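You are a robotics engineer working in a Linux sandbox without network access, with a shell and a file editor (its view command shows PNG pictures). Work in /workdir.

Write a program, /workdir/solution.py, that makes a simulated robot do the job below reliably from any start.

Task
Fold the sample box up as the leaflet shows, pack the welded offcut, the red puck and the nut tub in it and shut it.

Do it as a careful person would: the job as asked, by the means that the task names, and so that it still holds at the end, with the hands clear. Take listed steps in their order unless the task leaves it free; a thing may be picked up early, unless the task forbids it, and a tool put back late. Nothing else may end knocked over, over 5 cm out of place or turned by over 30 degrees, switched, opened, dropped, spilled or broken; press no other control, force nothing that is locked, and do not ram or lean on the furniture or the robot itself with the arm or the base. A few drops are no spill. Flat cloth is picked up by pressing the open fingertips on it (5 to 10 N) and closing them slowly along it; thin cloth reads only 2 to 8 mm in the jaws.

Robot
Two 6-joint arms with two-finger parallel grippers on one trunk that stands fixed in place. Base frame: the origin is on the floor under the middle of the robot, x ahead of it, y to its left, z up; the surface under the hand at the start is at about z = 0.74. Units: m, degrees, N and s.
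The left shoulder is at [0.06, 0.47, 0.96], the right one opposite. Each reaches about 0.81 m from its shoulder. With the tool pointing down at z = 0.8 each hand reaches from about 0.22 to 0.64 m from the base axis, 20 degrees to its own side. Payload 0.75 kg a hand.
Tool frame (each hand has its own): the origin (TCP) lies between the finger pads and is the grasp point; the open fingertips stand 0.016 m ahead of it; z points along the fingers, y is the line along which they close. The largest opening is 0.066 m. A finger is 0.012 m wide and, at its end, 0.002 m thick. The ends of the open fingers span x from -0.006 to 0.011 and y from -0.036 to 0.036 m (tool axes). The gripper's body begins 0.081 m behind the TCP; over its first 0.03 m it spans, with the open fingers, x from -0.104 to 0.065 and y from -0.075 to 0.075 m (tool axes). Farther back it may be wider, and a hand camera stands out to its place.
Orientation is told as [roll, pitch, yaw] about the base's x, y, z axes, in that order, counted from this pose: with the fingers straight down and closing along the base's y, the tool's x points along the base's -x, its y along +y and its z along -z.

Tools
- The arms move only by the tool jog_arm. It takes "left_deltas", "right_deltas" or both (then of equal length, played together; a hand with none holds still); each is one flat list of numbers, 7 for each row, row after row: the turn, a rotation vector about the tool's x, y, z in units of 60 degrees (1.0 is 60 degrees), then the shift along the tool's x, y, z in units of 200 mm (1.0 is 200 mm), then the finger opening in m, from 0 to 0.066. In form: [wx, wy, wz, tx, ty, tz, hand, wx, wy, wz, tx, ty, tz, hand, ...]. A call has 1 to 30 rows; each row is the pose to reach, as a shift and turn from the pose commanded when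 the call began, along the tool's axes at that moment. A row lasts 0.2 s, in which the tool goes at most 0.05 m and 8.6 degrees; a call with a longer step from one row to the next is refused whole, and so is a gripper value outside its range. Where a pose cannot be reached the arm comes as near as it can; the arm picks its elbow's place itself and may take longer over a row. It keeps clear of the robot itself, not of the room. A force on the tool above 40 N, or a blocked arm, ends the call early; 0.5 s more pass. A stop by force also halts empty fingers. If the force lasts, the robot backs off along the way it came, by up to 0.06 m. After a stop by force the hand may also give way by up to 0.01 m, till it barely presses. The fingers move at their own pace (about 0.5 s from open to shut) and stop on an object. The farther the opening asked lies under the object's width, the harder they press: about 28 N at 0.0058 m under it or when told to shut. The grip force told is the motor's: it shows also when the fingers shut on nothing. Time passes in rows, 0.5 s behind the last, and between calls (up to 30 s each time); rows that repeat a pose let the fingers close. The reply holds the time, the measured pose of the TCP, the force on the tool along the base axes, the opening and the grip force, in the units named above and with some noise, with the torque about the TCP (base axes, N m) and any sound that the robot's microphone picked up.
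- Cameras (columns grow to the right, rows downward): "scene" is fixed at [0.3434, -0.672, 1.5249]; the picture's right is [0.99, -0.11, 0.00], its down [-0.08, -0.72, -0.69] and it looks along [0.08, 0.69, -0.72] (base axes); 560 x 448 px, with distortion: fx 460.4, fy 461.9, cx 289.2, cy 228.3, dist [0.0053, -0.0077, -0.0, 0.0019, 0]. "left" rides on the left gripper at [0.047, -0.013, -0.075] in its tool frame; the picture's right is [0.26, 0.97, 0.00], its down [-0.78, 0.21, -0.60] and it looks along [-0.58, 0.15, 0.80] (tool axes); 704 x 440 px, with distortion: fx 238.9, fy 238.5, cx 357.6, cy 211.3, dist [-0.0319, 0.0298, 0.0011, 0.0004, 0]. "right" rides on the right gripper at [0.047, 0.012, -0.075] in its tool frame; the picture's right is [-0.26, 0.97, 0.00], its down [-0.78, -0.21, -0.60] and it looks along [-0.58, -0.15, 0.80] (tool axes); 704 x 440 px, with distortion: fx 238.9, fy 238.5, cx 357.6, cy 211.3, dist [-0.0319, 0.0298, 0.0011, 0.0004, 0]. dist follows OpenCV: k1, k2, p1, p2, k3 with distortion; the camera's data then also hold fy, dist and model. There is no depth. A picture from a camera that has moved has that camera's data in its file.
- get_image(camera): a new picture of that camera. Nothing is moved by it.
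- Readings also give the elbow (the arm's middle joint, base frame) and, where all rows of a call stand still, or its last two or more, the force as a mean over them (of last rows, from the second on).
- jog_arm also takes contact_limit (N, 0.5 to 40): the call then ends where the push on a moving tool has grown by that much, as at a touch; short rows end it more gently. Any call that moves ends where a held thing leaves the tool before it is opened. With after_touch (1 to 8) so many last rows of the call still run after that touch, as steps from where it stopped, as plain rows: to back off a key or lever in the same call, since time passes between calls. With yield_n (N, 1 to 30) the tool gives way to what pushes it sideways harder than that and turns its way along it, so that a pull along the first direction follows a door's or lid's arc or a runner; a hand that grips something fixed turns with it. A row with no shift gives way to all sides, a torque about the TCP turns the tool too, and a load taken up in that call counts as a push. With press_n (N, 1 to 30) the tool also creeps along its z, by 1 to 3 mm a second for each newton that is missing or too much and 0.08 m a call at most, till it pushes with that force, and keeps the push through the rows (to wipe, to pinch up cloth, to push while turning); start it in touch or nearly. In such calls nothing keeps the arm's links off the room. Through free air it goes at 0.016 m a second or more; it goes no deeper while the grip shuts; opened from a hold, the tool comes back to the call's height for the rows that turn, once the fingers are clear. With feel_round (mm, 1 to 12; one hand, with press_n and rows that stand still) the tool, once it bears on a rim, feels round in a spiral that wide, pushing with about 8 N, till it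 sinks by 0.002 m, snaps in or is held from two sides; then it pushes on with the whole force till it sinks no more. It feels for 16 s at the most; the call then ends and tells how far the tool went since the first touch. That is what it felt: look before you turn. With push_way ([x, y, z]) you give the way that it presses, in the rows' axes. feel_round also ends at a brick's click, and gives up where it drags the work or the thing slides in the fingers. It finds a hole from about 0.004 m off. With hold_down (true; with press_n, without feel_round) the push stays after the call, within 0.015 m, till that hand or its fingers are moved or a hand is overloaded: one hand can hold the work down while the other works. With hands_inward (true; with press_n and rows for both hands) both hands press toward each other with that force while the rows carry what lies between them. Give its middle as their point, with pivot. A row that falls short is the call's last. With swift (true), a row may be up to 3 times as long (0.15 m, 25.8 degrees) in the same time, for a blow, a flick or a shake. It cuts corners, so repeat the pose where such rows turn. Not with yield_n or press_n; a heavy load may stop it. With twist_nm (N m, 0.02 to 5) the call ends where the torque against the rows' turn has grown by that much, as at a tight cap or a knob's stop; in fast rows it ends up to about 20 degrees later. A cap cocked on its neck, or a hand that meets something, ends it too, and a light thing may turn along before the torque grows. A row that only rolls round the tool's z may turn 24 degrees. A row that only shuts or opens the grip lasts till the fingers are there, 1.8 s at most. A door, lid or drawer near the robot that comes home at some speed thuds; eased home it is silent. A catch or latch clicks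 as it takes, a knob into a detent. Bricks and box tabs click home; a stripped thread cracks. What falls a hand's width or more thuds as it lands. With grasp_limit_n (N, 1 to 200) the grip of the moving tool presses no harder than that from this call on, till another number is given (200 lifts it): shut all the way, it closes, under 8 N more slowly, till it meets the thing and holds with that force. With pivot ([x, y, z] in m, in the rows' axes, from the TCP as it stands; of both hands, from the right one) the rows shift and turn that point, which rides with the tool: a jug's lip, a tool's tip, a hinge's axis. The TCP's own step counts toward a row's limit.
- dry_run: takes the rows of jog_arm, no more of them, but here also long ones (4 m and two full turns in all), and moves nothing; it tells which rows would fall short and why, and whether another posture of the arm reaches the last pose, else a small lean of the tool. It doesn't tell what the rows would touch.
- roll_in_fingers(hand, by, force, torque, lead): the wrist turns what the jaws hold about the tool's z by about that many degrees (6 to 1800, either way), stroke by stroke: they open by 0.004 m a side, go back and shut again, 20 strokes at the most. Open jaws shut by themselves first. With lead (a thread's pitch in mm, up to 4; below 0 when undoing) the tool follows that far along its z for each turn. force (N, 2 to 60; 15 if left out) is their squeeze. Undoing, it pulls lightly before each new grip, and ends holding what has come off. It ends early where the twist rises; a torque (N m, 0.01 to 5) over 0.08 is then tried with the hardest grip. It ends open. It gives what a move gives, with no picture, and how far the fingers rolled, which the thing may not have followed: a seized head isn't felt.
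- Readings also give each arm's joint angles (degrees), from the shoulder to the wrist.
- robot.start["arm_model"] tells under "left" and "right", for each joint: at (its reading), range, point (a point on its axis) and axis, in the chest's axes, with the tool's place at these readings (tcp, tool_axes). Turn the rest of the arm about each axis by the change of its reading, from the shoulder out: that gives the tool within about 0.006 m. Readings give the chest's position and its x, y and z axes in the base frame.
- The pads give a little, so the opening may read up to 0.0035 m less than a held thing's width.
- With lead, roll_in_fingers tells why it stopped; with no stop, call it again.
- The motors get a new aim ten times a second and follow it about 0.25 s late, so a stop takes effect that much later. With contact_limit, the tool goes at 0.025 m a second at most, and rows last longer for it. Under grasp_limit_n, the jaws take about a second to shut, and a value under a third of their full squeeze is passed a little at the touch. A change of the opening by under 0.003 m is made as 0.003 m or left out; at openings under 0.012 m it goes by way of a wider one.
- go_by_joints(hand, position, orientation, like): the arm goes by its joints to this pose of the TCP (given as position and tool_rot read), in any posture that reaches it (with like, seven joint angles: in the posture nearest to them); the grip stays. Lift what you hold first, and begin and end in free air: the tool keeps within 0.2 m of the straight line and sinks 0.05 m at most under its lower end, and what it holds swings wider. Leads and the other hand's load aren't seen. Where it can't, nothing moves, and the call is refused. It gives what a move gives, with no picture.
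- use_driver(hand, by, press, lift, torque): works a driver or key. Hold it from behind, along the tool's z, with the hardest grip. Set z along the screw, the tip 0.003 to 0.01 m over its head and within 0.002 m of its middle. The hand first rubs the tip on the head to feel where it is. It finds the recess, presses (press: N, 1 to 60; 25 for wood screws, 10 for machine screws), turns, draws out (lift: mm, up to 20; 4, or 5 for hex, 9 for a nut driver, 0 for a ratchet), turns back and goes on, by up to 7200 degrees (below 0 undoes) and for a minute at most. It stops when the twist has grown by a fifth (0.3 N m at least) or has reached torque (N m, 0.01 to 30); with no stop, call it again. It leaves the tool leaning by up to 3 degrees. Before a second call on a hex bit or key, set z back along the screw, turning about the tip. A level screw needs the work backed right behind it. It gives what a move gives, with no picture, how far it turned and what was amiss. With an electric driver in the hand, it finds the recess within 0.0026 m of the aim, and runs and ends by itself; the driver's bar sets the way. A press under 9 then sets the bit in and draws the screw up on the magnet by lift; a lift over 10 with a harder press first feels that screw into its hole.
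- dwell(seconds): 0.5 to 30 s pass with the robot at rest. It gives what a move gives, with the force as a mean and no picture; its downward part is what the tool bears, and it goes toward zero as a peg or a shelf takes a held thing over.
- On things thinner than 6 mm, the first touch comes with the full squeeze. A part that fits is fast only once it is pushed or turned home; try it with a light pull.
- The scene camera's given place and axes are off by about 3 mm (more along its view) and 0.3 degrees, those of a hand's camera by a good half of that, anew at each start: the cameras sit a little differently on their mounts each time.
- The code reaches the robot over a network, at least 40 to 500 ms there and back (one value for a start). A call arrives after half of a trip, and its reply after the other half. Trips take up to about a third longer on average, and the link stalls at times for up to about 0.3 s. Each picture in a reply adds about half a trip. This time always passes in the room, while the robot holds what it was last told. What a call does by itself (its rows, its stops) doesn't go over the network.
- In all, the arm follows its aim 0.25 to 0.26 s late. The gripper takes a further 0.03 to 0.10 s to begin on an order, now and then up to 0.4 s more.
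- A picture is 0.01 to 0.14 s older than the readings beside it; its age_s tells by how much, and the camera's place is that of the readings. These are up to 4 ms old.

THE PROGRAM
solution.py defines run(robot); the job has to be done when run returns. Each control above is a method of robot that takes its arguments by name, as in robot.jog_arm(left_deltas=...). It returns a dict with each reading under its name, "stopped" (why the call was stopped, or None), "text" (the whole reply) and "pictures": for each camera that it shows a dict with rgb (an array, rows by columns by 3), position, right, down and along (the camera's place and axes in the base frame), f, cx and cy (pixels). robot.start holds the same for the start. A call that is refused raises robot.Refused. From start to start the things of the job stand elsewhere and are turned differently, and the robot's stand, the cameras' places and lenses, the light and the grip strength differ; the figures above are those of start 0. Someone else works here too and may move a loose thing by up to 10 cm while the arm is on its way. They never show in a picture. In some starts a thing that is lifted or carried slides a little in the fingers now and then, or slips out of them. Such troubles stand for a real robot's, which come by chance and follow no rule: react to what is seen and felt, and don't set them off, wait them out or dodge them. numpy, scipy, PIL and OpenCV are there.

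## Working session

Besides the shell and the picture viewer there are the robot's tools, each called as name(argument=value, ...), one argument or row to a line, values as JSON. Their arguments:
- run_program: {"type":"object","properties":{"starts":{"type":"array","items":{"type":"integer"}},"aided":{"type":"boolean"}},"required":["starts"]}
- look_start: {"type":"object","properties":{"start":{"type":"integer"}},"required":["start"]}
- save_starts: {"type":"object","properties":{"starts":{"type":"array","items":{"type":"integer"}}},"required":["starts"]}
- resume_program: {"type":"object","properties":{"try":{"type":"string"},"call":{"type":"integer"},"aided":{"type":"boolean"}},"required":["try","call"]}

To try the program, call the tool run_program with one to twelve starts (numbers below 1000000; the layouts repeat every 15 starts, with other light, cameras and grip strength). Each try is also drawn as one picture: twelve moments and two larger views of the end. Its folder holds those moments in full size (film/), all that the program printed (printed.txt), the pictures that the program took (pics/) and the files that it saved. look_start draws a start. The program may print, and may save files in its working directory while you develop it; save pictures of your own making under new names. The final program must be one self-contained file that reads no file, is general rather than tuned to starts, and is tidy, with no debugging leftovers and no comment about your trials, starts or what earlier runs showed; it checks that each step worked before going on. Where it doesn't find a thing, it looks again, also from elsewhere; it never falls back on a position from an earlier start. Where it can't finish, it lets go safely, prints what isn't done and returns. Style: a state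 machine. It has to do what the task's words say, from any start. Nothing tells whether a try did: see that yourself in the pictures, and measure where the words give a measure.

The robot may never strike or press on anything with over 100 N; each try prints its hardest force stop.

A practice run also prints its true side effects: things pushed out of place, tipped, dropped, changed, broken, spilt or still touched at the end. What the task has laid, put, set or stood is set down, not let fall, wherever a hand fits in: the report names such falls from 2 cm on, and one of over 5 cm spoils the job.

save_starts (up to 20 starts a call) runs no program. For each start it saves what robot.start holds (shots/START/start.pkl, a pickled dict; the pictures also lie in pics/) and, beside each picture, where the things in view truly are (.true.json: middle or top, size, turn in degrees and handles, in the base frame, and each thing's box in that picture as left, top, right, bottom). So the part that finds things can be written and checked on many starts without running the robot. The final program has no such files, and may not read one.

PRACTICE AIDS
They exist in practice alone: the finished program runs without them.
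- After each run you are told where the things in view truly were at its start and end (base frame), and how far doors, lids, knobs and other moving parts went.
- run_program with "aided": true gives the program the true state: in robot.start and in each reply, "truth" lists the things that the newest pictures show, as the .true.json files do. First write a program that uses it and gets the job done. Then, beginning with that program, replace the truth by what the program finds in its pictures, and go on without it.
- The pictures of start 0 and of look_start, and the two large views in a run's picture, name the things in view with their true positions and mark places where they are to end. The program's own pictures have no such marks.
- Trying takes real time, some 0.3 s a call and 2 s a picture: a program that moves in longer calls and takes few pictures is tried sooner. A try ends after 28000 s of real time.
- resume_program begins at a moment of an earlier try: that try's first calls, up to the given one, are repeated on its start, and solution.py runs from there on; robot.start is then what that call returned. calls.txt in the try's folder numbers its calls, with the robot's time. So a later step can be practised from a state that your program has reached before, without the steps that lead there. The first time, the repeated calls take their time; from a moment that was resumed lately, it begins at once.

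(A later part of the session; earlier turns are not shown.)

```bash
cd /workdir; sed -n 271,485p dev/steps.py
```

```text
        self.move({hand: [carried(held, belief, step).but(Z * 2) for step in steps] + [carried(held, belief, steps[-1])]}, step=12, turn=4, stay=1)
        self.let_go(hand)
        belief.x[[0, 1, 5]] = steps[-1].x[[0, 1, 5]]
        belief.loosen(6, 4)
        self.look(hand)
        self.report('carried', hand, True)

    # ---- breaking a fresh crease with both hands

    def swing(self, aim, name, angles, share):
        """The aims that carry a pinched point round a crease, with the hand taking a share of the turn."""
        pivot, axis = self.belief.to_world(PANELS[name].pivot), self.belief.axes @ PANELS[name].axis
        return [Aim(pivot + rot(axis * angle) @ (aim.p - pivot), rot(axis * angle * share) @ aim.R, aim.opening) for angle in angles]

    def swung_points(self, name, angle):
        pivot, axis = self.belief.to_world(PANELS[name].pivot), self.belief.axes @ PANELS[name].axis
        points = self.box_points()
        swung = pivot + (points[:, :3] - pivot) @ rot(axis * angle).T
        return np.r_[points, np.c_[swung, points[:, 3]][swung[:, 2] > TABLE]]

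    def plan_bend(self, name, handle, angle, share):
        lifted = name in chain(handle)
        angles = np.linspace(0, angle if lifted else -angle, 9)
        spots = crease_spots(name, -45) + crease_spots(name, -57) if lifted else crease_spots(name, 7)
        flat, raised = self.box_points(), self.box_points({name: angle}) if lifted else self.swung_points(name, -angle)
        grips = ranked((min(self.room(hand, [aim.but(opening=GAPE)], flat), self.room(hand, self.swing(aim, name, angles[4::4], share), NOTHING)),
                        cost, (hand, aim)) for hand in HANDS for cost, aim in self.pinch_aims(handle))
        options = []
        for room, cost, (hand, aim) in sum(([g for g in grips if g[2][0] == hand][:7:2] for hand in HANDS), []):
            obstacles = np.r_[raised, swept(self.swing(aim.but(opening=GAPE), name, angles[::2], share))]
            options += [(min(room, o[0]), cost + o[1] - min(room,30) - min(o[0],30), (hand, aim, o[2])) for o in self.plan_pin(other(hand), spots, obstacles)]
        return options

    def bend(self, name, handle, angle, share):
        """One hand pins the card on one side of a crease, and the other swings what is on its other side by a handle."""
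        belief = self.belief
        lifted = name in chain(handle)
        angles = np.linspace(0, angle if lifted else -angle, 9)
        options = self.plan_bend(name, handle, angle, share)
        hand, grip, pin = best(options, f'bend the {kind(name)}')
        print('   bend', name, hand, belief.to_box(grip.fingertip()), grip.R[:, 2] @ belief.axes * 10, 'pin', belief.to_box(pin.fingertip()), pin.R[:, 2] @ belief.axes * 10, ranked(options)[0][0])
        before = belief.copy()
        self.park(other(hand))
        self.pinch(hand, grip)
        self.press(other(hand), carried(pin, before, belief))
        path = self.swing(self.aim(hand), name, angles, share)
        for part in (path[1:4], path[4:7], path[7:]):
            self.move({hand: part}, step=12, turn=4, stay=1)
            self.report('swung', [hand, other(hand)])
        self.move({hand: path[:2:-1] if lifted else path[::-1]}, step=15, stay=1)
        self.let_go(hand)
        self.let_up(other(hand), 50)
        belief.loosen(4, 2)
        belief.expect(name, 0.45 * angle if lifted else 12, 10)
        self.look(other(hand))
        self.look(hand)
        self.report('bent', None, True)

    # ---- ears

    def ear_point(self, name, angle, face):
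        """Where the middle of the closed fingers is, level with an ear's top edge, when they touch its outer (-1) or inner face."""
        R, t = place_panels({PANELS[name].parent: 90, name: angle}, self.belief.origin, self.belief.axes)[name]
        pivot = PANELS[name].pivot
        return R @ vec(name[1] * 116, pivot[1] + np.sign(pivot[1]) * 29, CARD / 2 + 10.5 * face) + t

    def ear_path(self, hand, name, angles, lean, face):
        R = leaning(hand, self.ear_point(name, 70, face), lean)
        return [Aim.tip(self.ear_point(name, angle, face) + R[:, 2] * 19, R, 0) for angle in angles]

    def plan_ear(self, name, start, end):
        wall = PANELS[name].parent
        obstacles = self.box_points({wall: 90})
        options = []
        for holder in HANDS:
            hand = other(holder)
            grips = ranked((self.room(holder, [aim.but(opening=GAPE)], obstacles), cost, aim) for cost, aim in self.pinch_aims(wall, (0,)))
            for lean in range(0, 45, 6):
                path = self.ear_path(hand, name, np.linspace(start, end, 4), lean, np.sign(start - end))
                own, needed = self.room(hand, path, obstacles), swept(path)
                options += [(min(own, room, 2 * gap_between(needed, hand_spheres(grip))), cost + 0.5 * lean, (holder, grip, lean))
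                            for room, cost, grip in grips]
        return options

    def turn_ear(self, name, end):
        """One hand holds the side wall upright and down, and the other pushes its ear round."""
        belief, wall = self.belief, PANELS[name].parent
        face = 1 if end < belief.angle(name) else -1
        start = belief.angle(name) + 18 * face
        holder, grip, lean = best(self.plan_ear(name, start, end), f'turn the {kind(name)}')
        hand = other(holder)
        print('   ear', name, holder, belief.to_box(grip.fingertip()), grip.R[:, 2] @ belief.axes * 10, 'lean', lean)
        self.park(hand)
        self.pinch(holder, grip)
        self.move({holder: [self.aim(holder).but(-Z * 3), self.aim(holder).but(-Z * 3, push=-Z * 15)]}, stay=1)
        rest = belief.angle(wall)
        belief.expect(wall, 88, 6)
        belief.loosen(3, 2)
        self.travel({hand: self.ear_path(hand, name, [start], lean, face)[0].but(Z * 40)})
        self.look(hand)
        self.reach({hand: self.ear_path(hand, name, [start], lean, face)[0]}, within=3, step=15)
        self.report('beside ear', hand, True)
        for part in np.array_split(np.linspace(start, end, 13)[1:], 3):
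            self.shove({hand: self.ear_path(hand, name, part, lean, face)}, step=8)
            self.report('pushed', hand)
        back = self.ear_path(hand, name, [end + 45 * face], lean, face)[0]
        self.move({hand: [back, within_reach(hand, back.but(Z * 45))]}, step=12, free=True)
        self.let_go(holder)
        belief.expect(name, 72 if face < 0 else 0, 12)
        belief.expect(wall, max(rest, 50), 8)
        belief.loosen(3, 2)
        self.look(hand)
        self.look(holder)
        self.report('ear', None, True)

    def plan_tuck(self, name, start, end):
        obstacles, others = self.box_points(), self.box_points(without=PANELS[name].parent)
        options = []
        for hand in HANDS:
            for lean in range(0, 45, 6):
                path = self.ear_path(hand, name, np.linspace(start, end, 4), lean, -1)
                own = self.room(hand, path, others)
                if own > 0:
                    spots = [vec(x * name[1], -22, 0) for x in (-50, 0, 45)]
                    options += [(min(own, room), cost + 0.5 * lean, (hand, lean, pin))
                                for room, cost, pin in self.plan_pin(other(hand), spots, np.r_[obstacles, swept(path)])]
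        return options

    def tuck_ear(self, name, end):
        belief = self.belief
        start = belief.angle(name) - 22
        hand, lean, pin = best(self.plan_tuck(name, start, end), f'turn the {kind(name)}')
        print('   tuck', name, hand, lean, belief.to_box(pin.fingertip()), pin.R[:, 2] @ belief.axes * 10)
        self.park(hand)
        self.press(other(hand), pin)
        self.travel({hand: self.ear_path(hand, name, [start], lean, -1)[0].but(Z * 40)})
        self.look(hand)
        self.reach({hand: self.ear_path(hand, name, [start], lean, -1)[0]}, within=3, step=15)
        for part in np.array_split(np.linspace(start, end, 13)[1:], 3):
            self.shove({hand: self.ear_path(hand, name, part, lean, -1)}, step=8)
            self.report('pushed', hand)
        self.move({hand: self.ear_path(hand, name, [end], lean, -1)}, stay=1)
        self.report('pushed', hand)
        back = self.ear_path(hand, name, [end - 50], lean, -1)[0]
        self.move({hand: [back, within_reach(hand, back.but(Z * 45))]}, step=12, free=True)
        self.let_up(other(hand), 50)
        belief.expect(name, 82, 10)
        belief.loosen(3, 2)
        self.look(hand)
        self.report('ear', None, True)

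    # ---- the lid

    def plan_hold(self, hand, s, lid, obstacles):
        """The ways in which a hand can hold a side wall down while the lid comes over as far as `lid`."""
        now, then = self.box_points(None, ('side', s)), self.box_points({'back': 90, 'lid': lid}, ('side', s))
        for y, lean, flip in itertools.product((10, -5, -20), (-55, -45, -35, -25, 25, 35, 45, 55), (1, -1)):
            aim = touch(self.belief.to_world(vec(84 * s, y, 21)), tool_axes(self.belief.axes @ X, lean, 0, flip), 0)
            yield min(self.room(hand, [aim.but(opening=36)], np.r_[now, obstacles]), self.room(hand, [aim], then)), 0.1 * abs(lean) - 0.3 * y, aim

    def hold(self, hand, aim):
        self.pinch(hand, aim, 36)
        self.move({hand: [self.aim(hand).but(push=-Z * 14)]}, stay=1)

    def lid_path(self, R, x, stations, push=0.0):
        """Closed fingers push the lid's end with their side while it leans out, and then its face with their tip."""
        behind = self.belief.axes[:, 1]
        side = unit(behind - R[:, 2] * (behind @ R[:, 2]))
        aims = []
        for back, lid, gap in stations:
            axes, shift = place_panels({'back': back, 'lid': lid}, self.belief.origin, self.belief.axes)['lid']
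            if axes[:, 2] @ R[:, 2] < 0.4:
                aims.append(Aim.tip(axes @ vec(x, 204, 0) + shift + R[:, 2] * 16 + side * 10 + behind * gap, R, 0))
            else:
                aims.append(touch(axes @ vec(x, 190, -gap) + shift, R, 0, push=-Z * push, normal=-axes[:, 2]))
        return aims

    def lid_stations(self, end):
        back, lid = self.belief.angle('back'), self.belief.angle('lid')
        return [(back, lid, 30)] + [(back + (90 - back) * k, lid + max(15 - lid, 0) * k, 0) for k in (0, 0.2, 0.4, 0.6, 0.8, 1)] \
            + [(90, max(angle, lid), 0) for angle in range(26, end + 1, 12)]

    def plan_push(self, hand, x, stations):
        obstacles = self.box_points()
        for lean, swing, spin in itertools.product((25, 35, 45), (0, -25, 25, -50, 50), (0, -45, 45)):
            R = leaning(hand, self.belief.to_world(vec(x, 60, 0)), lean, swing) @ rot(Z * spin)
            if -R[:, 2] @ self.belief.axes[:, 1] > 0.35:
                path = self.lid_path(R, x, stations[::2] + stations[-1:])
                yield min(self.room(hand, path[:1], obstacles), self.room(hand, path, NOTHING)), 0.05 * abs(swing) + 0.05 * abs(spin), R

    def push_lid(self, hand, R, x, stations):
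        self.travel({hand: self.lid_path(R, x, stations)[0].but(Z * 35)})
        self.look(hand)
        path = self.lid_path(R, x, stations)
        self.reach({hand: path[0]}, within=3)
        for aim in path[1:]:
            self.move({hand: [aim]}, step=10)
            self.report('lid', HANDS)
        return path

    def plan_shut(self, end):
        stations = self.lid_stations(end)
        options = []
        for hand, s in itertools.product(HANDS, (1, -1)):
            for room, cost, R in ranked(self.plan_push(hand, 20 * s, stations + [(90, 90, 0)]))[:3]:
                needed = swept(self.lid_path(R, 20 * s, stations[-3:]))
                options += [(min(room, o[0]), cost + o[1] - min(room,30) - min(o[0],30), (hand, R, s, o[2],room,o[0])) for o in self.plan_hold(other(hand), s, end, needed)]
        return options

    def start_shut(self, end):
        B=self.belief
        hand,R,s,hold,r1,r2=best(self.plan_shut(end),'shut'); print(hand,R[:,2]@B.axes*10,s,B.to_box(hold.fingertip()),hold.R[:,2]@B.axes*10,r1,r2)
        self.park(hand)
        self.hold(other(hand),hold)
        return hand,R,s,self.push_lid(hand,R,20*s,self.lid_stations(end))
```

```bash
cd /workdir; cat dev/sight.py dev/ts.py dev/aid.py dev/head.py dev/mock.py dev/dry.py dev/roll.py p.sh
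```

```text
from core import *
import itertools

# ---------------------------------------------------------------- finding things by their outlines


def is_red(c):
    return (c[..., 0] > 1.9 * c[..., 1]) & (c[..., 0] > 1.7 * c[..., 2]) & (c[..., 0] > 45)


def is_yellow(c):
    return (c[..., 2] < 0.45 * c[..., 1]) & (c[..., 0] > 0.9 * c[..., 1]) & (c[..., 0] < 1.5 * c[..., 1]) & (c[..., 1] > 70)


def is_colourless(c):
    return ~(is_green(c) | is_card(c) | is_red(c) | is_yellow(c))


def morph(mask, operation, size):
    return cv2.morphologyEx(mask.astype(np.uint8), operation, cv2.getStructuringElement(cv2.MORPH_ELLIPSE, (size, size))) > 0


def blobs(mask):
    """The connected parts of a mask, the largest first: their areas, middles and labels, and the picture of the labels."""
    count, labels, stats, middles = cv2.connectedComponentsWithStats(mask.astype(np.uint8))
    order = 1 + np.argsort(-stats[1:, cv2.CC_STAT_AREA])
    return stats[order, cv2.CC_STAT_AREA], middles[order], order, labels


def robot_pixels(view):
    """The large dark parts of a picture."""
    areas, _, numbers, labels = blobs(morph(is_dark(view.rgb) & is_colourless(view.rgb), cv2.MORPH_CLOSE, 5))
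    return morph(np.isin(labels, numbers[areas > 2500]), cv2.MORPH_DILATE, 5)


def evidence(view, colour):
    """For each pixel: 1 where it has a colour, -1 where it has another, and 0 where the robot hides what is there."""
    smooth = cv2.blur(view.rgb, (3, 3))
    against = ~is_colourless(smooth) if colour in (is_red, is_yellow) else True
    return np.where(robot_pixels(view), 0, np.where(colour(smooth), 1, -1 * against)).astype(np.float32)


def silhouette(view, solids):
    mask = np.zeros(view.rgb.shape[:2], np.uint8)
    for points in solids:
        cv2.fillConvexPoly(mask, cv2.convexHull((16 * view.project(points)).clip(-1e5, 1e5).astype(np.int32)), 1, shift=4)
    return mask


def total(values, mask):
    return cv2.mean(values, mask)[0] * cv2.countNonZero(mask)


def climb(score, x, steps, halvings):
    """Pattern search for the x with the highest score."""
    x = np.array(x, float)
    top = score(x)
    for halving in range(halvings):
        moves = [move for move in np.r_[np.diag(steps), -np.diag(steps)] / 2 ** halving if move.any()]
        for _ in range(12):
            scores = [score(x + move) for move in moves]
            if max(scores) <= top:
                break
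            x, top = x + moves[np.argmax(scores)], max(scores)
    return x, top


def posed(points, pose):
    return points @ rot(Z * pose[3]).T + pose[:3]


def match(view, values, solids, starts, steps, halvings):
    """The pose (x, y, z, heading) at which some solids cover the evidence best, and how sure that is, up to 1."""
    def outline(pose):
        return silhouette(view, [posed(points, pose) for points in solids])

    def score(pose):
        return total(values, outline(pose))
    pose, _ = max((climb(score, start, steps, 1) for start in starts), key=lambda found: found[1])
    pose, top = climb(score, pose, np.array(steps) / 2, halvings)
    mask = outline(pose)
    area = cv2.countNonZero(mask) + 1
    rim = morph(mask, cv2.MORPH_DILATE, 2 * int(2 + np.sqrt(area) / 12) + 1) & ~morph(mask, cv2.MORPH_DILATE, 3)
    return pose, top / area - (1 + values[rim].sum() / (rim.sum() + 1)) / 2


def seek_box(view, angles, headings):
    """Look for the box all over a view."""
    values = evidence(view, is_card)
    solids = [np.c_[PANELS[name].outline, np.full(len(PANELS[name].outline), CARD)] @ R.T + t for name, (R, t) in place_panels(angles).items()]
    middle = np.concatenate(solids).mean(0)
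    areas, middles = blobs(morph(values > 0, cv2.MORPH_OPEN, 3))[:2]
    spots = [spot for spot in view.on_level(middles[:4], TABLE + middle[2]) if in_work_area(spot)] if len(areas) else []
    if not spots:
        return None, -1
    return match(view, values, solids, [(*(spots[0] - rot(Z * heading) @ middle)[:2], TABLE, heading) for heading in headings], (16, 16, 0, 10), 3)


def in_work_area(point):
    return 170 < point[0] < 740 and abs(point[1]) < 560


def disc(radius, *levels):
    return np.array([(radius * cos(a), radius * sin(a), z) for a in range(0, 360, 15) for z in levels])


def block(*spans):
    return np.array(list(itertools.product(*spans)), float)


class Item:
    """A thing to pack. Its pose is the place of its foot and the heading of its length; the fingers take it by its width."""

    def __init__(self, name, colour, solids, slot):
        self.name, self.colour, self.solids, self.slot = name, colour, solids, vec(*slot, CARD)
        self.length, self.width, self.height = np.concatenate(solids).max(0) * [2, 2, 1]
        self.round = len(solids) == 1
        self.pose = None

    def fit(self, view, values, pose, lifted=False):
        turns = (0,) if self.round or lifted else range(0, 180, 30)
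        return match(view, values, self.solids, [pose + vec(0, 0, 0, turn) for turn in turns], (4, 4, 4 * lifted, 0 if self.round else 10), 3)

    def seek(self, view):
        """Look for the item all over a view."""
        values = evidence(view, self.colour)
        found = [(None, -1)]
        for area, middle in zip(*blobs(morph(morph(values > 0, cv2.MORPH_OPEN, 3), cv2.MORPH_CLOSE, 5))[:2]):
            pose = vec(*view.on_level([middle], TABLE + 0.7 * self.height)[0, :2], TABLE, 0)
            if area > 40 and in_work_area(pose) and 0.3 < area / (silhouette(view, [posed(s, pose) for s in self.solids]).sum() + 1) < 2.5:
                found.append(self.fit(view, values, pose))
        return max(found, key=lambda result: result[1])

    def spheres(self):
        return np.array([(*posed(vec(x, y, self.height - 12), self.pose), 14) for x in (-1, 1) * vec(self.length / 2 - 12) for y in (-9, 9)])


def things_to_pack():
    channel = [block((-25, 25), (-20, 20), (0, 3))] + [block((-25, 25), (17 * s, 20 * s), (0, 22)) for s in (1, -1)]
    return [Item('welded offcut', is_colourless, channel, (-45, -3)),
            Item('red puck', is_red, [disc(20, 0, 20)], (6, 19)),
            Item('nut tub', is_yellow, [disc(21, 21, 26)], (49, -3))]


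class Table:
    """The outline of the table's top, and what else stands on it, from some views."""

    def __init__(self, views):
        cells = np.stack(np.meshgrid(np.arange(150, 900, 5.0), np.arange(-750, 750, 5.0), TABLE, indexing='ij'), -1)[:, :, 0]
        green, white = np.zeros((2, *cells.shape[:2]), bool)
        for view in views:
            pixels = view.project(cells)
            colours = view.colours(pixels) * ((cells - view.eye) @ view.axes[:, 2] > 50)[..., None]
            green |= morph(is_green(colours), cv2.MORPH_OPEN, 3)
            white |= is_colourless(colours) & (colours.min(-1) > 110)
        areas, _, numbers, labels = blobs(green)
        self.outline = cv2.convexHull(cells[np.isin(labels, numbers[areas > 300])][:, :2].astype(np.float32))
        areas, _, numbers, labels = blobs(morph(morph(white & ~green, cv2.MORPH_CLOSE, 7), cv2.MORPH_OPEN, 7))
        taken = np.isin(labels, numbers[areas > 400])
        feet = [cell for cell in cells[::4, ::4][taken[::4, ::4]] if self.margin(cell) > 25 and cell[0] < 780]
        self.feet = np.array(feet).reshape(-1, 3)
        self.obstacles = np.array([(*foot[:2], z, 16) for foot in feet for z in TABLE + np.arange(15, 160, 28)]).reshape(-1, 4)

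    def margin(self, point):
        """How far within the table's edge a point lies."""
        return cv2.pointPolygonTest(self.outline, (float(point[0]), float(point[1])), True)
from sight import *
import pickle,time,sys,glob
np.set_printoptions(precision=1,suppress=True,linewidth=200)
P=np.load('true_start_pose.npy'); ims=[]
for f in sorted(glob.glob('../runs/062*/data.pkl')):
    D=pickle.load(open(f,'rb')); k=int(f.split('start')[1].split('/')[0]); B=Belief(); B.mount=D['mount']; t=time.time()
    V=[]
    for d in D['data']:
        v=View(d['pic']); v.camera=d['cam']; v.tag=d['tag']; v.given=(v.eye,v.axes) if d['cam']=='scene' else d['q']; B.seat(v,v.camera,v.given); V.append(v)
    S=V[:5]; res=[seek_box(v,{},range(0,360,30)) for v in S]
    print(k,[(None if p is None else (np.r_[p[:2]-P[k%15][:2],wrap(p[3]-P[k%15][2])].round()).tolist(),round(q,2)) for p,q in res],round(time.time()-t,1))
    i=np.argmax([q for p,q in res]); B.reset([0,1,5],res[i][0][[0,1,3]],[25,25,6])
    print('  fit',[(lambda a,b:f'{len(a)}/{len(b)}')(*B.absorb(v,v.camera,v.given)) for v in [S[i]]+S[::-1]],B.x[[0,1,5]]-P[k%15])
    for v in V: B.seat(v,v.camera,v.given)
    t=time.time()
    for it in things_to_pack():
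        T=D['truth'][it.name]; c=np.r_[1000*np.array(T['centre'][:2]),T['yaw']]; o=[]
        for v in S+[v for v in V if v.tag.startswith(it.name)]:
            p,q=it.seek(v)
            o.append('-' if p is None else f"{q:.2f}({p[0]-c[0]:.0f},{p[1]-c[1]:.0f}"+('' if it.round else f",{(p[3]-c[2]+90)%180-90:.0f}")+')')
        print('  ',it.name[:6],*o)
    T=Table(S); print('   t',round(time.time()-t,1),'edge',[round(400-T.margin((400,y))) for y in (-200,0,200)],len(T.feet))
    g=np.stack(np.meshgrid(np.arange(900,150,-2.5),np.arange(750,-750,-2.5),TABLE,indexing='ij'),-1)[:,:,0]
    im=np.max([v.colours(v.project(g)) for v in S[2:4]],0).astype(np.uint8)[...,::-1].copy()
    px=lambda p:(int((750-p[1])/2.5),int((900-p[0])/2.5))
    cv2.polylines(im,[np.array([px(p) for p in T.outline[:,0]])],True,(0,0,255))
    for p in T.feet: cv2.circle(im,px(p),2,(255,0,0),-1)
    ims.append(im)
ims.append(ims[0]*0); cv2.imwrite('../v/m.png',np.vstack([np.hstack(ims[i:i+2]) for i in (0,2,4)]))
import os,pickle,re,sys
from core import *
import core
np.set_printoptions(precision=1,suppress=True,linewidth=220)
KNOWN=set(['stopped','text','time','chest position','chest axes','truth','pictures','arm_model','taken','stops so far'])
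TRUE={'front':'front wall','top':'wall top','inner':'inner wall','back':'back wall','lid':'lid','flap':'lid flap'}
for s,n in ((1,'right'),(-1,'left')):
    TRUE['side',s]=n+' side'; TRUE['front ear',s]=n+' front ear'; TRUE['back ear',s]=n+' back ear'; TRUE['wing',s]=n+' lid wing'
def short(k): return k if isinstance(k,str) else ''.join(w[0] for w in k[0].split()).upper()+'+-'[k[1]<0]
def draw(belief,view,path,scale=1):
    im=cv2.resize(view.rgb.astype(np.uint8)[...,::-1].copy(),None,fx=scale,fy=scale,interpolation=cv2.INTER_CUBIC)
    idx,px,n,_,oc=belief.edges(view,np.zeros((6,STATE_SIZE)))
    for i,p,o in zip(idx,px,oc):
        cv2.circle(im,tuple(int(v) for v in np.round(((p+.5)*scale-.5)*4)),3,((255,0,0) if o else (0,255,255)) if i in view.fitting else (0,0,255),-1,cv2.LINE_AA,2)
    cv2.imwrite(path,im)
class Dev:
    """mixin: logging, truth, saved shots, resume"""
    def call(self,control,**kw):
        r=super().call(control,**kw); self.n=getattr(self,'n',0)+1; self.last=r
        if r.get('truth'): self.T={t['name'].replace('sample box ',''):t for t in r['truth']}
        ex={k:v for k,v in r.items() if k not in KNOWN and not k.startswith(('left_','right_')) and 'joints allow' not in k}
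        for l in r.get('text','').split('\n'):
            if re.search('sound|click|thud|heard|micro',l): print('   SOUND',self.n,l[:120])
        if ex or r.get('stopped'): print('   !!',self.n,str(r.get('stopped') or ex)[:150])
        if 'left_force' in r:
            with open('log.pkl','ab') as f: pickle.dump((self.n,control,{h:(a.q,a.sent.copy(),a.way.copy(),a.push,a.force,np.array(r[h+'_wrist_torque']),a.opening,r[h+'_grasp_force'],a.resting) for h,a in self.arms.items()},self.true_angles()),f)
        return r
    def picture(self,camera):
        p=super().picture(camera); self.lastpic=p; return p
    def look(self,camera,*a,**k):
        before=self.belief.copy(); v=super().look(camera,*a,**k)
        pickle.dump(dict(cam=camera,pic=self.lastpic,q={h:a.q for h,a in self.arms.items()},o={h:a.opening for h,a in self.arms.items()},x=before.x,cov=before.cov,mount=before.mount,after=self.belief.x,truth=getattr(self,'T',None)),open(f'look_{self.n:03d}.pkl','wb'))
        draw(self.belief,v,f'look_{self.n:03d}.jpg')
        return v
    def true_angles(self): return {k:self.T[v]['now'] for k,v in TRUE.items() if v in getattr(self,'T',{})}
    def report(self,tag='',hand=None,est=False):
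        A=self.true_angles(); P=self.__dict__.setdefault('told',{}); s=''
        for k,a in A.items():
            e=self.belief.angle(k); off=est and abs(e-a)>4
            if abs(a-P.get(k,0))>2.4 or off: s+=f' {short(k)}={a:.0f}'+(f'({e:.0f})' if off else ''); P[k]=a
        t=getattr(self,'T',{}).get('sample box')
        if t:
            c=np.r_[1000*np.array(t['centre']),t['yaw']]
            if abs(c-P.get('box',0)).max()>3: s+=f" box{c.round().astype(int)}"; P['box']=c
            d=self.belief.x[[0,1,5]]-c[[0,1,3]]; d[2]=wrap(d[2])
            if est and abs(d).max()>5: s+=f' OFF{d}'
        for h in ([hand] if isinstance(hand,str) else hand or []):
            a=self.actual(h); m=self.aim(h); i=lambda v:np.round(v).astype(int)
            s+=f' |{h[0]} e{i((a.p-m.p)@self.belief.axes)} o{a.opening:.1f} F{i(self.arms[h].force@self.belief.axes)}'
        print(f'[{self.n}] {tag}:{s}')
    def show(self,*names,hands=HANDS):
        A=self.true_angles(); B=self.belief
        print('      ',' '.join(f"{short(k)}={A[k]:.1f}" if k in A else f'{short(k)}=?' for k in names),*[B.to_box(self.actual(h).fingertip(f)) for h in hands for f in ((1,-1) if self.arms[h].opening>5 else (0,))])
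    def seed(self):
        self.n=0; st=self.robot.start; self.T={t['name'].replace('sample box ',''):t for t in st['truth']}
        k=int(re.search(r'start(\d+)',os.getcwd()).group(1))%15
        self.belief.reset([0,1,5],np.load('/workdir/dev/true_start_pose.npy')[k],[3,3,1])
        for h in HANDS: self.belief.mount[h]=calibrate_mount(h,st['pictures'][h],66)
    def save(self):
        pickle.dump((self.n,self.belief.x,self.belief.cov,self.belief.mount,{h:dict(a.__dict__) for h,a in self.arms.items()},getattr(self,'memory',None)),open(f'state_{self.n:03d}.pkl','wb')); print('   saved',self.n)
    def load(self,path):
        self.n,self.belief.x,self.belief.cov,self.belief.mount,arms,mem=pickle.load(open('/workdir/runs/'+path,'rb'))
        for h,d in arms.items(): self.arms[h].__dict__.update(d)
        if mem is not None: self.memory=mem
class DevBody(Dev,Body): pass
def down(heading,lean=0,spin=0): return rot(Z*heading)@rot(-Y*lean)@FINGERS_DOWN@rot(Z*spin)
def tips(b,h,tag=''):
    a=b.actual(h); o=[]; B=b.belief
    for fi in (-1,1):
        c=B.to_box(np.array([(x,y*fi,0) for x in (-4.8,4.8) for y in (0,2.6)])@a.R.T+a.fingertip(fi))
        o.append(np.r_[B.to_box(a.fingertip(fi))[:2],c[:,2].min()])
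    A=' '.join(f'{short(k)}={v:.0f}' for k,v in b.true_angles().items() if abs(v)>0.9)
    t=getattr(b,'T',{}).get('sample box',dict(centre=[],yaw=0))
    print(f'[{b.n}]',tag,o[0],o[1],f"o={a.opening:.1f}/{b.arms[h].aimed_opening:.1f} g={b.arms[h].grip}",'F',b.arms[h].force@B.axes,A,[round(1000*v) for v in t['centre']],t['yaw'])
import sys; sys.path.insert(0,'/workdir/dev')
from aid import *
from steps import *
class D(Dev,Hands): pass
def run(robot):
    try: job(robot)
    except Trouble as e: print('TROUBLE',e)
    except Exception:
        import traceback; print(traceback.format_exc()[-900:])
    print(' '*3000)
FE,BE,SN,SF,WN,WF,FF,BF=('front ear',-1),('back ear',-1),('side',-1),('side',1),('wing',-1),('wing',1),('front ear',1),('back ear',1)
"""kinematic stand-in: no physics, the belief's expectations are taken as true"""
import sys,pickle,time; sys.path.insert(0,'/workdir/dev')
from core import *
np.set_printoptions(precision=0,suppress=True,linewidth=220)
class R0:
    class Refused(Exception): pass
    def __init__(s,k): s.start=pickle.load(open(f'/workdir/shots/{k}/start.pkl','rb'))
class Mock:
    t=0; n=0; quiet=True
    def call(self,control,**kw):
        self.n+=1
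        if control=='jog_arm':
            self.t+=0.7+0.2*max(len(v)//7 for k,v in kw.items() if k.endswith('deltas'))
            for k,v in kw.items():
                if k.endswith('deltas'):
                    r=np.array(v).reshape(-1,7); d=np.diff(np.r_[np.zeros((1,7)),r],axis=0)
                    if np.linalg.norm(d[:,3:6],axis=1).max()*200>50: print('!! step too long',np.linalg.norm(d[:,3:6],axis=1)*200)
                    Rs=[np.eye(3)]+[rot(x*60) for x in r[:,:3]]
                    if max(np.linalg.norm(rotvec(a.T@b)) for a,b in zip(Rs,Rs[1:]))>8.6: print('!! turn too long')
            for a in self.arms.values(): a.q=a.resting.copy(); a.opening=a.aimed_opening
            g=gap_between(*[hand_spheres(self.actual(h)) for h in HANDS])
            if g<3: print('!! hands gap',round(g))
        return {'stopped':None}
    def look(self,*a,**k): self.t+=0.3
    def picture(self,*a,**k): pass
    def report(self,tag='',*a,**k):
        if not self.quiet: print(tag)
    def save(self): print('  t',round(self.t),'n',self.n)
    def seed(self):
        self.belief.reset([0,1,5],np.load('/workdir/dev/true_start_pose.npy')[self.k],[3,3,1])
def make(cls,k):
    b=type('M',(Mock,cls),{})(R0(k)); b.k=k; return b
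def why(hand,aim,ob=np.zeros((0,4))):
    q=inverse(hand,aim.p,aim.R); sp=hand_spheres(aim); c,r=sp[:,:3],sp[:,3]
    m=dict(reach=590-stretch(hand,aim.p,aim.R),plate=(np.hypot(np.maximum(c[:,0]-177,0),np.maximum(c[:,2]-830,0))-r).min()-18,table=3*((c[:,2]-r).min()-TABLE-6),obst=2*gap_between(sp,ob))
    for j,v in enumerate(2*np.minimum(q-EASY_RANGE[:,0],EASY_RANGE[:,1]-q)): m[f'q{j}({q[j]:.0f})']=v
    k=min(m,key=m.get); return m[k],k
def worst(hand,aims,ob=np.zeros((0,4))):
    v,k=min(why(hand,a,ob) for a in aims); return f'{k}:{v:.0f}'
"""run solution.py's job() on the kinematic stand-in"""
from mock import *
import aid, importlib, os
sys.path.insert(0,'/workdir'); import solution
class M(Mock,solution.D):
    def look(self,camera,name=None,guesses=()):
        self.t+=.3
        if name: self.belief.expect(name,max(guesses)-8,1)
    def call(self,control,**kw):
        r=Mock.call(self,control,**kw)
        for a in self.arms.values(): a.opening=max(a.opening,1.8)
        return r
    def true_angles(self): return {k:self.belief.angle(k) for k in HINGES}
solution.D=M; M.k=int(sys.argv[1]) if len(sys.argv)>1 else 13
try: solution.job(R0(M.k))
except Trouble as e: print('TROUBLE',e)
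from steps import *
def dirn(a): return vec(0,-cos(a),sin(a))
def strip(front,top,inner,r):
    """point of the inner wall's outer face and its normal"""
    d=front+top+inner
    return PANELS['front'].pivot+37.2*dirn(front)+6.7*dirn(front+top)+r*dirn(d)+1.5*dirn(d-90),dirn(d-90)
def at(u,z): return vec(0,-59.2-u,z),Z
def roll_path(B,s,flip,end_lean):
    """s: the side that the trailing finger holds"""
    def aim(spot,turn,roll,lean,opening,x=42):
        across=B.axes@(X*s*cos(turn)-Y*sin(turn))
        return touch(B.to_world(spot[0]+X*s*x),tool_axes(across,-s*lean,roll,flip),opening,-flip,normal=B.axes@spot[1])
    P={}
    P['lift']=[aim(at(98,3),0,0,30,0),aim(at(73,4),0,0,30,0)]+[aim(strip(f,0,0,r),0,0,l,0) for f,r,l in ((20,27,30),(35,26,30),(50,26,28),(65,26,26),(80,26,24),(90,26,22))]
    P['over']=[aim(strip(91,t,12,26),0,r,l,o) for t,r,l,o in ((3,6,16,30),(18,13,10,66),(33,20,5,66),(48,25,2,66),(60,25,2,66))]
    P['side']=[aim(strip(91,62,12,26),0,25,2,48),aim(strip(91,78,12,26),0,18,4,45),aim(strip(90,90,14,26),0,10,6,43)]
    P['pivot']=[aim(strip(90,90,14,26),t,10,6+(end_lean-6)*t/90,o) for t,o in ((0,66),(30,66),(60,66),(90,66),(90,40))]
    P['die']=[aim(at(u,z),90,r,end_lean,o) for u,z,r,o in ((-28,27,8,34),(-25,21,5,30),(-23,16,3,27),(-22,11,0,26),(-22,5,0,26))]
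    P['shut']=[aim(at(-3.5,5),90,0,end_lean,0)]
    return P
def plan(b,hand,s):
    B=b.belief; out=[]
    for flip in (1,-1):
        for el in (10,0,-10,-20,-30):
            P=roll_path(B,s,flip,el); allp=sum(P.values(),[])
            r=b.room(hand,allp,NOTHING)
            if r<=0: continue
            ob=np.r_[b.box_points({('side',-s):90}),swept(allp[::2])]
            g=ranked((min(r,b.room(other(hand),[a.but(opening=GAPE)],ob)),c+0.2*abs(el),(flip,el,a)) for c,a in b.pinch_aims(('side',-s),(0,)))
            out+=g[:1]
    return out
#!/bin/bash
# print the printed.txt of the newest N runs
for d in $(ls -d runs/* | tail -${1:-1}); do echo "== $d"; grep -v '^ *$' $d/printed.txt | cut -c1-${2:-230}; done
```

```bash
cd /workdir; for r in 046 048 063 064 065; do echo "#### $r"; sed -n '12,200p' runs/${r}_start13/solution.py; done; echo; grep -v '^ *$' runs/046_start13/printed.txt | cut -c1-170; grep -v '^ *$' runs/048_start13/printed.txt | cut -c1-170
```

```text
#### 046
    b=D(robot); b.load('044_start13/state_265.pkl'); B=b.belief
    b.carry(vec(415,12,8)); b.save()
    hand,holder,s='right','left',-1
    o=ranked(plan(b,hand,s)); flip,el,grip=o[0][2]; print(o[0][:2],flip,el,B.to_box(grip.fingertip()),grip.R[:,2]@B.axes*10)
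    b.park(hand); b.pinch(holder,grip)
    b.move({holder: [b.aim(holder).but(-Z * 3), b.aim(holder).but(-Z * 3, push=-Z * 15)]}, stay=1)
    B.expect(('side',-s),89,3); B.loosen(3,2)
    a=roll_path(B,s,flip,el)['lift'][0]
    b.travel({hand:a.but(Z*40)}); b.look(hand); P=roll_path(B,s,flip,el); b.reach({hand:P['lift'][0]},within=2,step=15); b.save()
    L=P['lift']
    for part in (L[1:3],L[3:5],L[5:]):
        b.shove({hand:part},step=10); b.report('lift',HANDS)
    for k in ('over','side','pivot','die','shut'):
        b.save()
        for a in P[k]:
            b.shove({hand:[a]},step=8); b.report(k,hand)
        b.picture('right'); b.picture('left')
    b.save()
#### 048
    b=D(robot); b.load('047_start13/state_321.pkl'); B=b.belief
    hand,holder,s='right','left',-1
    def show(t): A=b.true_angles(); print('     ',t,[A.get(k) for k in ('front','top','inner')],b.arms[hand].force)
    b.let_up(hand,55); b.let_go(holder); b.park(holder)
    for k,v in {'front':90,'top':72,'inner':107,FE:90,FF:90,SN:88,SF:88}.items(): B.expect(k,v,2)
    B.loosen(3,2); b.look(hand); b.report('look',hand,True)
    R=tool_axes(B.axes@-Y,-10,8,1)
    b.reach({hand:touch(B.to_world(vec(-20,-54,70)),R,0)},grasp_limit_n=200); b.look(hand); b.report('look',hand,True); show('')
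    a=touch(B.to_world(vec(-20,-54,42)),R,0)
    b.reach({hand:a.but(Z*6)})
    for f in (8,15,22,28):
        b.move({hand:[a.but(push=-Z*f)]},step=4,stay=2); b.report(f'press {f}',hand); show(f)
    b.let_up(hand,40); show('up'); b.look(hand); b.save()
#### 063
def on_panel(B,name,angles,point,R,opening,finger):
    axes,shift=place_panels(angles,B.origin,B.axes)[name]
    return touch(axes@point+shift,R,opening,finger,normal=-axes[:,2]),-axes[:,2]
def lid_aim(B,R,flip,x,lid,d,opening,back=90):
    a,n=on_panel(B,'lid',{'back':back,'lid':lid},vec(x,96+d,0),R,opening,-flip)
    tilt=max(180-back-lid-18,0); way=B.axes@vec(0,-sin(tilt),-cos(tilt))
    return a.but(push=way*255/d/-(way@n))
def clamp(B,R,flip,x,lid,force,back=88,gap=0,down=4):
    a=touch(B.to_world(vec(x,60.5+28*cos(back)+gap,28)),R,OPEN,flip,normal=B.axes[:,1])
    f,n=on_panel(B,'lid',{'back':back,'lid':lid},vec(x,150,0),R,OPEN,-flip)
    return a.but(Z*((f.p-a.p)@n)/n[2],push=-Z*down-B.axes[:,1]*force)
def guide(B,G,x,y,z,force=0):
    pt=B.to_world(vec(x,y,z)); a=touch(pt,G,0,normal=-B.axes[:,1],push=B.axes[:,1]*force)
    return a.but(Z*(touch(pt,G,0).p-a.p)[2])
def plan(b,hand):
    B=b.belief; o=other(hand); st=b.lid_stations(15); by=B.axes[:,1]; box=b.box_points(); opts=[]
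    for x in (0,-25,25):
      Gs=ranked((b.room(o,[guide(B,G,x,-75,52),guide(B,G,x,-45,43)],NOTHING),0.3*abs(l),G) for l in range(-20,21,10) for f in (1,-1) for G in [tool_axes(-by,l,24,f)])
      for lean,flip in itertools.product(range(-30,31,10),(1,-1)):
        R=tool_axes(by,lean,30,flip); path=b.lid_path(R,x,st[::2])
        later=[lid_aim(B,R,flip,x,50,58,OPEN),clamp(B,R,flip,x,70,0),clamp(B,R,flip,x,90,0)]
        own=min(b.room(hand,path[:1],box),b.room(hand,path+later,NOTHING))
        for r,c,G in Gs if own>0 else []:
            gap=2*gap_between(swept(later[1:2]),swept([guide(B,G,x,-45,43)]))
            opts.append((min(own,r,gap),c+0.2*abs(lean)+0.1*abs(x),(x,R,flip,G,own,r,gap)))
    x,R,flip,G,*rr=best(opts,'shut'); print(x,R[:,2]@B.axes*10,flip,G[:,2]@B.axes*10,G[:,0]@B.axes*10,rr)
    need=np.r_[swept([lid_aim(B,R,flip,x,50,58,OPEN)]),b.box_points({'back':90,'lid':48},'front')]
    pt=B.to_world(vec(x,-55,40))
    Q=best(((b.room(o,[touch(pt,Q,0)],need),0.1*np.linalg.norm(rotvec(Q.T@G)),Q) for l in range(-20,21,10) for f in (1,-1) for Q in [tool_axes(-by,l,38,f)]),'anchor')
    return x,R,flip,G,Q
def job(robot):
    b=D(robot); b.load('056_start13/state_553.pkl'); B=b.belief
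    hand,o='left','right'
    def show(): b.show('back','lid','flap')
    b.carry(vec(410,-15,-25)); b.save()
    x,R,flip,G,Q=plan(b,hand); b.memory=x,R,flip,G,Q
    b.park(hand); b.press(o,touch(B.to_world(vec(x,-55,40)),Q,0,push=-Z*17+B.axes[:,1]*1.5))
    b.push_lid(hand,R,x,b.lid_stations(15))
    for lid,d,op in ((15,85,20),(20,58,OPEN),(35,58,OPEN),(50,58,OPEN)):
        b.move({hand:[lid_aim(B,R,flip,x,lid,d,op)]},step=8); b.report(f'{lid}',HANDS)
    show(); b.save()
    b.let_up(o)
    b.move({o:[b.aim(o).but(B.axes@vec(0,-15,4)),b.aim(o).but(B.axes@vec(0,-35,10)),guide(B,G,x,-88,52)]},free=True,step=15); b.report('out',HANDS); show()
    b.move({hand:[lid_aim(B,R,flip,x,67,54,OPEN),clamp(B,R,flip,x,69,1.5)]},step=5,stay=1); b.report('clamp',HANDS); show()
    B.expect('back',89,2); B.expect('lid',68,5); B.loosen(3,1.5); b.look(o); b.report('seen',None,True)
    b.reach({o:guide(B,G,x,-72,54)},step=8); b.save()
    for y,z,f,lid,back in ((-60,48,2,69,89),(-52,45,4,70,87),(-45,43.5,5,71,86),(-45,43.5,6,76,86),(-45,43.5,6,83,86)):
        b.move({o:[guide(B,G,x,y,z,f)],hand:[clamp(B,R,flip,x,lid,f+1,back,down=4+0.4*f)]},step=4,stay=1); b.report(f'{y,lid}',HANDS); show()
    b.picture('scene'); b.picture(o); b.save()
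#### 064
def on_panel(B,name,angles,point,R,opening,finger):
    axes,shift=place_panels(angles,B.origin,B.axes)[name]
    return touch(axes@point+shift,R,opening,finger,normal=-axes[:,2]),-axes[:,2]
def lid_aim(B,R,flip,x,lid,d,opening,back=90):
    a,n=on_panel(B,'lid',{'back':back,'lid':lid},vec(x,96+d,0),R,opening,-flip)
    tilt=max(180-back-lid-18,0); way=B.axes@vec(0,-sin(tilt),-cos(tilt))
    return a.but(push=way*140/d/-(way@n))
def clamp(B,R,flip,x,lid,force,back=88,gap=0,down=4):
    a=touch(B.to_world(vec(x,60.5+28*cos(back)+gap,28)),R,OPEN,flip,normal=B.axes[:,1])
    f,n=on_panel(B,'lid',{'back':back,'lid':lid},vec(x,150,0),R,OPEN,-flip)
    return a.but(Z*((f.p-a.p)@n)/n[2],push=-Z*down-B.axes[:,1]*force)
def guide(B,G,x,y,z,force=0):
    pt=B.to_world(vec(x,y,z)); a=touch(pt,G,0,normal=-B.axes[:,1],push=B.axes[:,1]*force)
    return a.but(Z*(touch(pt,G,0).p-a.p)[2])
def plan(b,hand):
    B=b.belief; o=other(hand); st=b.lid_stations(15); by=B.axes[:,1]; box=b.box_points(); opts=[]
    for x in (0,-25,25):
      Gs=ranked((b.room(o,[guide(B,G,x,-75,52),guide(B,G,x,-45,43)],NOTHING),0.3*abs(l),G) for l in range(-20,21,10) for f in (1,-1) for G in [tool_axes(-by,l,24,f)])
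      for lean,flip in itertools.product(range(-30,31,10),(1,-1)):
        R=tool_axes(by,lean,30,flip); path=b.lid_path(R,x,st[::2])
        later=[lid_aim(B,R,flip,x,50,58,OPEN),clamp(B,R,flip,x,70,0),clamp(B,R,flip,x,90,0)]
        own=min(b.room(hand,path[:1],box),b.room(hand,path+later,NOTHING))
        for r,c,G in Gs if own>0 else []:
            gap=2*gap_between(swept(later[1:2]),swept([guide(B,G,x,-45,43)]))
            opts.append((min(own,r,gap),c+0.2*abs(lean)+0.1*abs(x),(x,R,flip,G,own,r,gap)))
    x,R,flip,G,*rr=best(opts,'shut'); print(x,R[:,2]@B.axes*10,flip,G[:,2]@B.axes*10,G[:,0]@B.axes*10,rr)
    return x,R,flip,G,G
def job(robot):
    b=D(robot); b.load('063_start13/state_562.pkl'); B=b.belief
    hand,o='left','right'
    def show(): b.show('back','lid','flap')
    x,R,flip,G,Q=plan(b,hand); b.memory=x,R,flip,G,Q
    b.park(hand); b.press(o,touch(B.to_world(vec(x,-55,40)),Q,0,push=-Z*17+B.axes[:,1]*1.5))
    b.push_lid(hand,R,x,b.lid_stations(15))
    for lid,d,op in ((15,85,20),(20,58,OPEN),(35,58,OPEN),(46,58,OPEN)):
        b.move({hand:[lid_aim(B,R,flip,x,lid,d,op)]},step=8); b.report(f'{lid}',HANDS)
    show(); b.save()
    b.let_up(o)
    b.move({o:[b.aim(o).but(B.axes@vec(0,-15,4)),b.aim(o).but(B.axes@vec(0,-35,10)),guide(B,G,x,-88,52)]},free=True,step=15); b.report('out',HANDS); show()
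    b.move({hand:[lid_aim(B,R,flip,x,67,54,OPEN),clamp(B,R,flip,x,69,0.5,down=3)]},step=5,stay=1); b.report('clamp',HANDS); show()
    B.expect('back',89,2); B.expect('lid',68,5); B.loosen(3,1.5); b.look(o); b.report('seen',None,True)
    b.reach({o:guide(B,G,x,-72,54)},step=8); b.save()
    for y,z,f,lid,back in ((-60,48,1.3,69,89),(-52,45,2.5,70,87),(-45,43.5,3.5,71,86),(-45,43.5,4,76,86),(-45,43.5,4,83,86)):
        b.move({o:[guide(B,G,x,y,z,f)],hand:[clamp(B,R,flip,x,lid,f,back,down=3+0.4*f)]},step=4,stay=1); b.report(f'{y,lid}',HANDS); show()
    b.picture('scene'); b.picture(o); b.save()
#### 065
def on_panel(B,name,angles,point,R,opening,finger):
    axes,shift=place_panels(angles,B.origin,B.axes)[name]
    return touch(axes@point+shift,R,opening,finger,normal=-axes[:,2]),-axes[:,2]
def lid_aim(B,R,flip,x,lid,d,opening,back=90):
    a,n=on_panel(B,'lid',{'back':back,'lid':lid},vec(x,96+d,0),R,opening,-flip)
    tilt=max(180-back-lid-18,0); way=B.axes@vec(0,-sin(tilt),-cos(tilt))
    return a.but(push=way*140/d/-(way@n))
def clamp(B,R,flip,x,lid,force,back=88,gap=0,down=4):
    a=touch(B.to_world(vec(x,60.5+28*cos(back)+gap,28)),R,OPEN,flip,normal=B.axes[:,1])
    f,n=on_panel(B,'lid',{'back':back,'lid':lid},vec(x,150,0),R,OPEN,-flip)
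    return a.but(Z*((f.p-a.p)@n)/n[2],push=-Z*down-B.axes[:,1]*force)
def guide(B,G,x,y,z,force=0):
    pt=B.to_world(vec(x,y,z)); a=touch(pt,G,0,normal=-B.axes[:,1],push=B.axes[:,1]*force)
    return a.but(Z*(touch(pt,G,0).p-a.p)[2])
def plan(b,hand):
    B=b.belief; o=other(hand); st=b.lid_stations(15); by=B.axes[:,1]; box=b.box_points(); opts=[]
    for x in (0,-25,25):
      Gs=ranked((b.room(o,[guide(B,G,x,-75,52),guide(B,G,x,-45,43)],NOTHING),0.3*abs(l),G) for l in range(-20,21,10) for f in (1,-1) for G in [tool_axes(-by,l,24,f)])
      for lean,flip in itertools.product(range(-30,31,10),(1,-1)):
        R=tool_axes(by,lean,30,flip); path=b.lid_path(R,x,st[::2])
        later=[lid_aim(B,R,flip,x,50,58,OPEN),clamp(B,R,flip,x,70,0),clamp(B,R,flip,x,90,0)]
        own=min(b.room(hand,path[:1],box),b.room(hand,path+later,NOTHING))
        for r,c,G in Gs if own>0 else []:
            gap=2*gap_between(swept(later[1:2]),swept([guide(B,G,x,-45,43)]))
            opts.append((min(own,r,gap),c+0.2*abs(lean)+0.1*abs(x),(x,R,flip,G,own,r,gap)))
    x,R,flip,G,*rr=best(opts,'shut'); print(x,R[:,2]@B.axes*10,flip,G[:,2]@B.axes*10,G[:,0]@B.axes*10,rr)
    return x,R,flip,G,G

def job(robot):
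    b=D(robot); b.load('064_start13/state_592.pkl'); B=b.belief; x,R,flip,G,Q=b.memory
    hand,o='left','right'
    def show(): b.show('back','lid','flap')
    B.x[:2]+=B.axes[:2,1]*-8
    for lid,f in ((74,10),(82,10)):
        b.move({o:[guide(B,G,x,-46,43.5,2.5)],hand:[clamp(B,R,flip,x,lid,1,90,gap=3,down=f)]},step=4,stay=1); b.report(f'{lid}',HANDS); show()
    b.move({o:[guide(B,G,x,-62,46),guide(B,G,x,-90,60)]},free=True); b.report('out',HANDS); show()
    for f in (6,14):
        b.move({hand:[clamp(B,R,flip,x,91,0,88,gap=5,down=f)]},step=4,stay=2); b.report(f'home {f}',hand); show()
    b.save()
    b.let_up(hand,15); b.report('up',hand); show(); b.let_up(hand,70); b.report('up',hand); show()
    for k in range(3): b.call('dwell',seconds=20); show()
    b.picture('scene'); b.picture(o); show(); b.save()

[269] pinched: front=9 S+=73 FE+=75 S-=90 FE-=74 W-=9 box[405 -36 742  20] |r e[-1  0  0] o1.8 F[-8 -7  3]
[273] carried: S+=73(77) S-=74 box[415  13 742   8] |r e[0 2 3] o57.8 F[ 0  0 -8]
   saved 273
(np.float64(21.765161068782618), 9.5) 1 -10 [84.  35.   8.4] [-0.  -5.  -8.7]
[279] pinched: S+=89 W+=8 |l e[-4 -1  0] o1.8 F[ 5 -4 -1]
   saved 283
[284] lift: front=16 |l e[-2  0  3] o1.8 F[-1  2 13] |r e[  2 -12  -6] o0.0 F[ -8 -10  -7]
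[285] lift: front=45 top=11 inner=10 FE+=85 box[415  20 741   7] |l e[1 3 3] o1.9 F[ 0  2 13] |r e[5 4 7] o0.0 F[ 0 -3 -7]
[286] lift: front=82 top=8 inner=7 FE+=89 S-=70 FE-=86 |l e[1 3 3] o1.9 F[ 1  1 14] |r e[-4  3 -2] o0.0 F[-11 -11   1]
   saved 286
[287] over: front=89 FE-=89 |r e[-1  2  2] o30.0 F[12 10 -5]
[288] over: FE-=92 |r e[ 2 -2  0] o66.0 F[7 6 0]
[289] over: front=91 top=19 inner=12 FE+=98 FE-=95 |r e[ 4 -3  1] o66.0 F[ -6 -16   4]
[290] over: top=33 inner=16 FE+=110 FE-=100 |r e[ 3 -1  2] o66.0 F[ -6 -17   7]
[291] over: top=29 inner=35 |r e[ 4 -1  3] o66.0 F[ -5 -16   9]
   saved 293
[294] side: top=43 inner=39 S-=79 |r e[-6  4 -3] o48.2 F[ -6 -15   6]
[295] side: top=53 |r e[-7  5  1] o45.5 F[ -8 -13   9]
[296] side: inner=48 |r e[-5  7  4] o42.0 F[-12 -14  12]
   saved 298
[299] pivot: front=82 top=57 FE-=88 |r e[2 3 6] o66.0 F[10 15  0]
[300] pivot: |r e[-1  3  5] o66.0 F[ 9 14  1]
[301] pivot: front=85 FE-=91 |r e[-2  3  4] o66.0 F[ 7 12  2]
[302] pivot: inner=55 S-=82 FE-=88 |r e[-2  3  1] o66.0 F[ 9 14 -2]
[303] pivot: front=87 top=64 inner=62 FE-=91 box[415  16 741   8] |r e[ 0 -5 -5] o40.0 F[-10 -10   6]
   saved 305
[306] die: top=67 S-=85 |r e[ 1 -1  0] o34.1 F[-10 -10   6]
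[307] die: top=74 |r e[1 1 1] o30.4 F[-9 -8  7]
[308] die: top=85 S-=88 |r e[ 1 -1  0] o27.6 F[-8 -9  6]
[309] die: top=90 inner=65 |r e[ 1 -1  1] o27.6 F[-8 -9  6]
[310] die: |r e[1 2 1] o27.5 F[-1  0  6]
   saved 312
[313] shut: front=90 top=70 inner=110 |r e[ 1 -1  1] o8.3 F[15 19 -9]
   saved 315
[326] look: front=90 top=71 inner=107 S+=89 S-=88 FE-=90 W-=9 box[411  13 741   9] |r e[2 3 5] o30.4 F[ 3  4 -6]
[329] look: |r e[ 0  0 -1] o0.0 F[-11 -11   1]
       [89.6, 71.4, 107.0] [ -9.1 -13.    0.6]
[333] press 8: top=79 inner=100 |r e[-2  0 -1] o0.0 F[ 3  4 10]
      8 [89.4, 79.0, 99.7] [2.5 4.1 9.7]
   SOUND 334 heard: click, click
   !! 334 {'heard': 'click, click'}
[334] press 15: |r e[-2 -2 -1] o0.0 F[-6 -6 11]
      15 [89.2, 80.8, 97.9] [-4.9 -6.7 11.3]
[335] press 22: box[411  13 746   9] |r e[-2 -3 -1] o0.0 F[-2 -4 18]
      22 [89.2, 80.8, 97.9] [-1.1 -3.9 18. ]
[336] press 28: top=82 inner=97 |r e[-2 -4 -1] o0.0 F[-1 -2 23]
      28 [89.2, 81.7, 97.1] [-1.  -2.4 23.2]
      up [89.2, 82.0, 96.8] [-1.2  0.6 -8. ]
   saved 338
```

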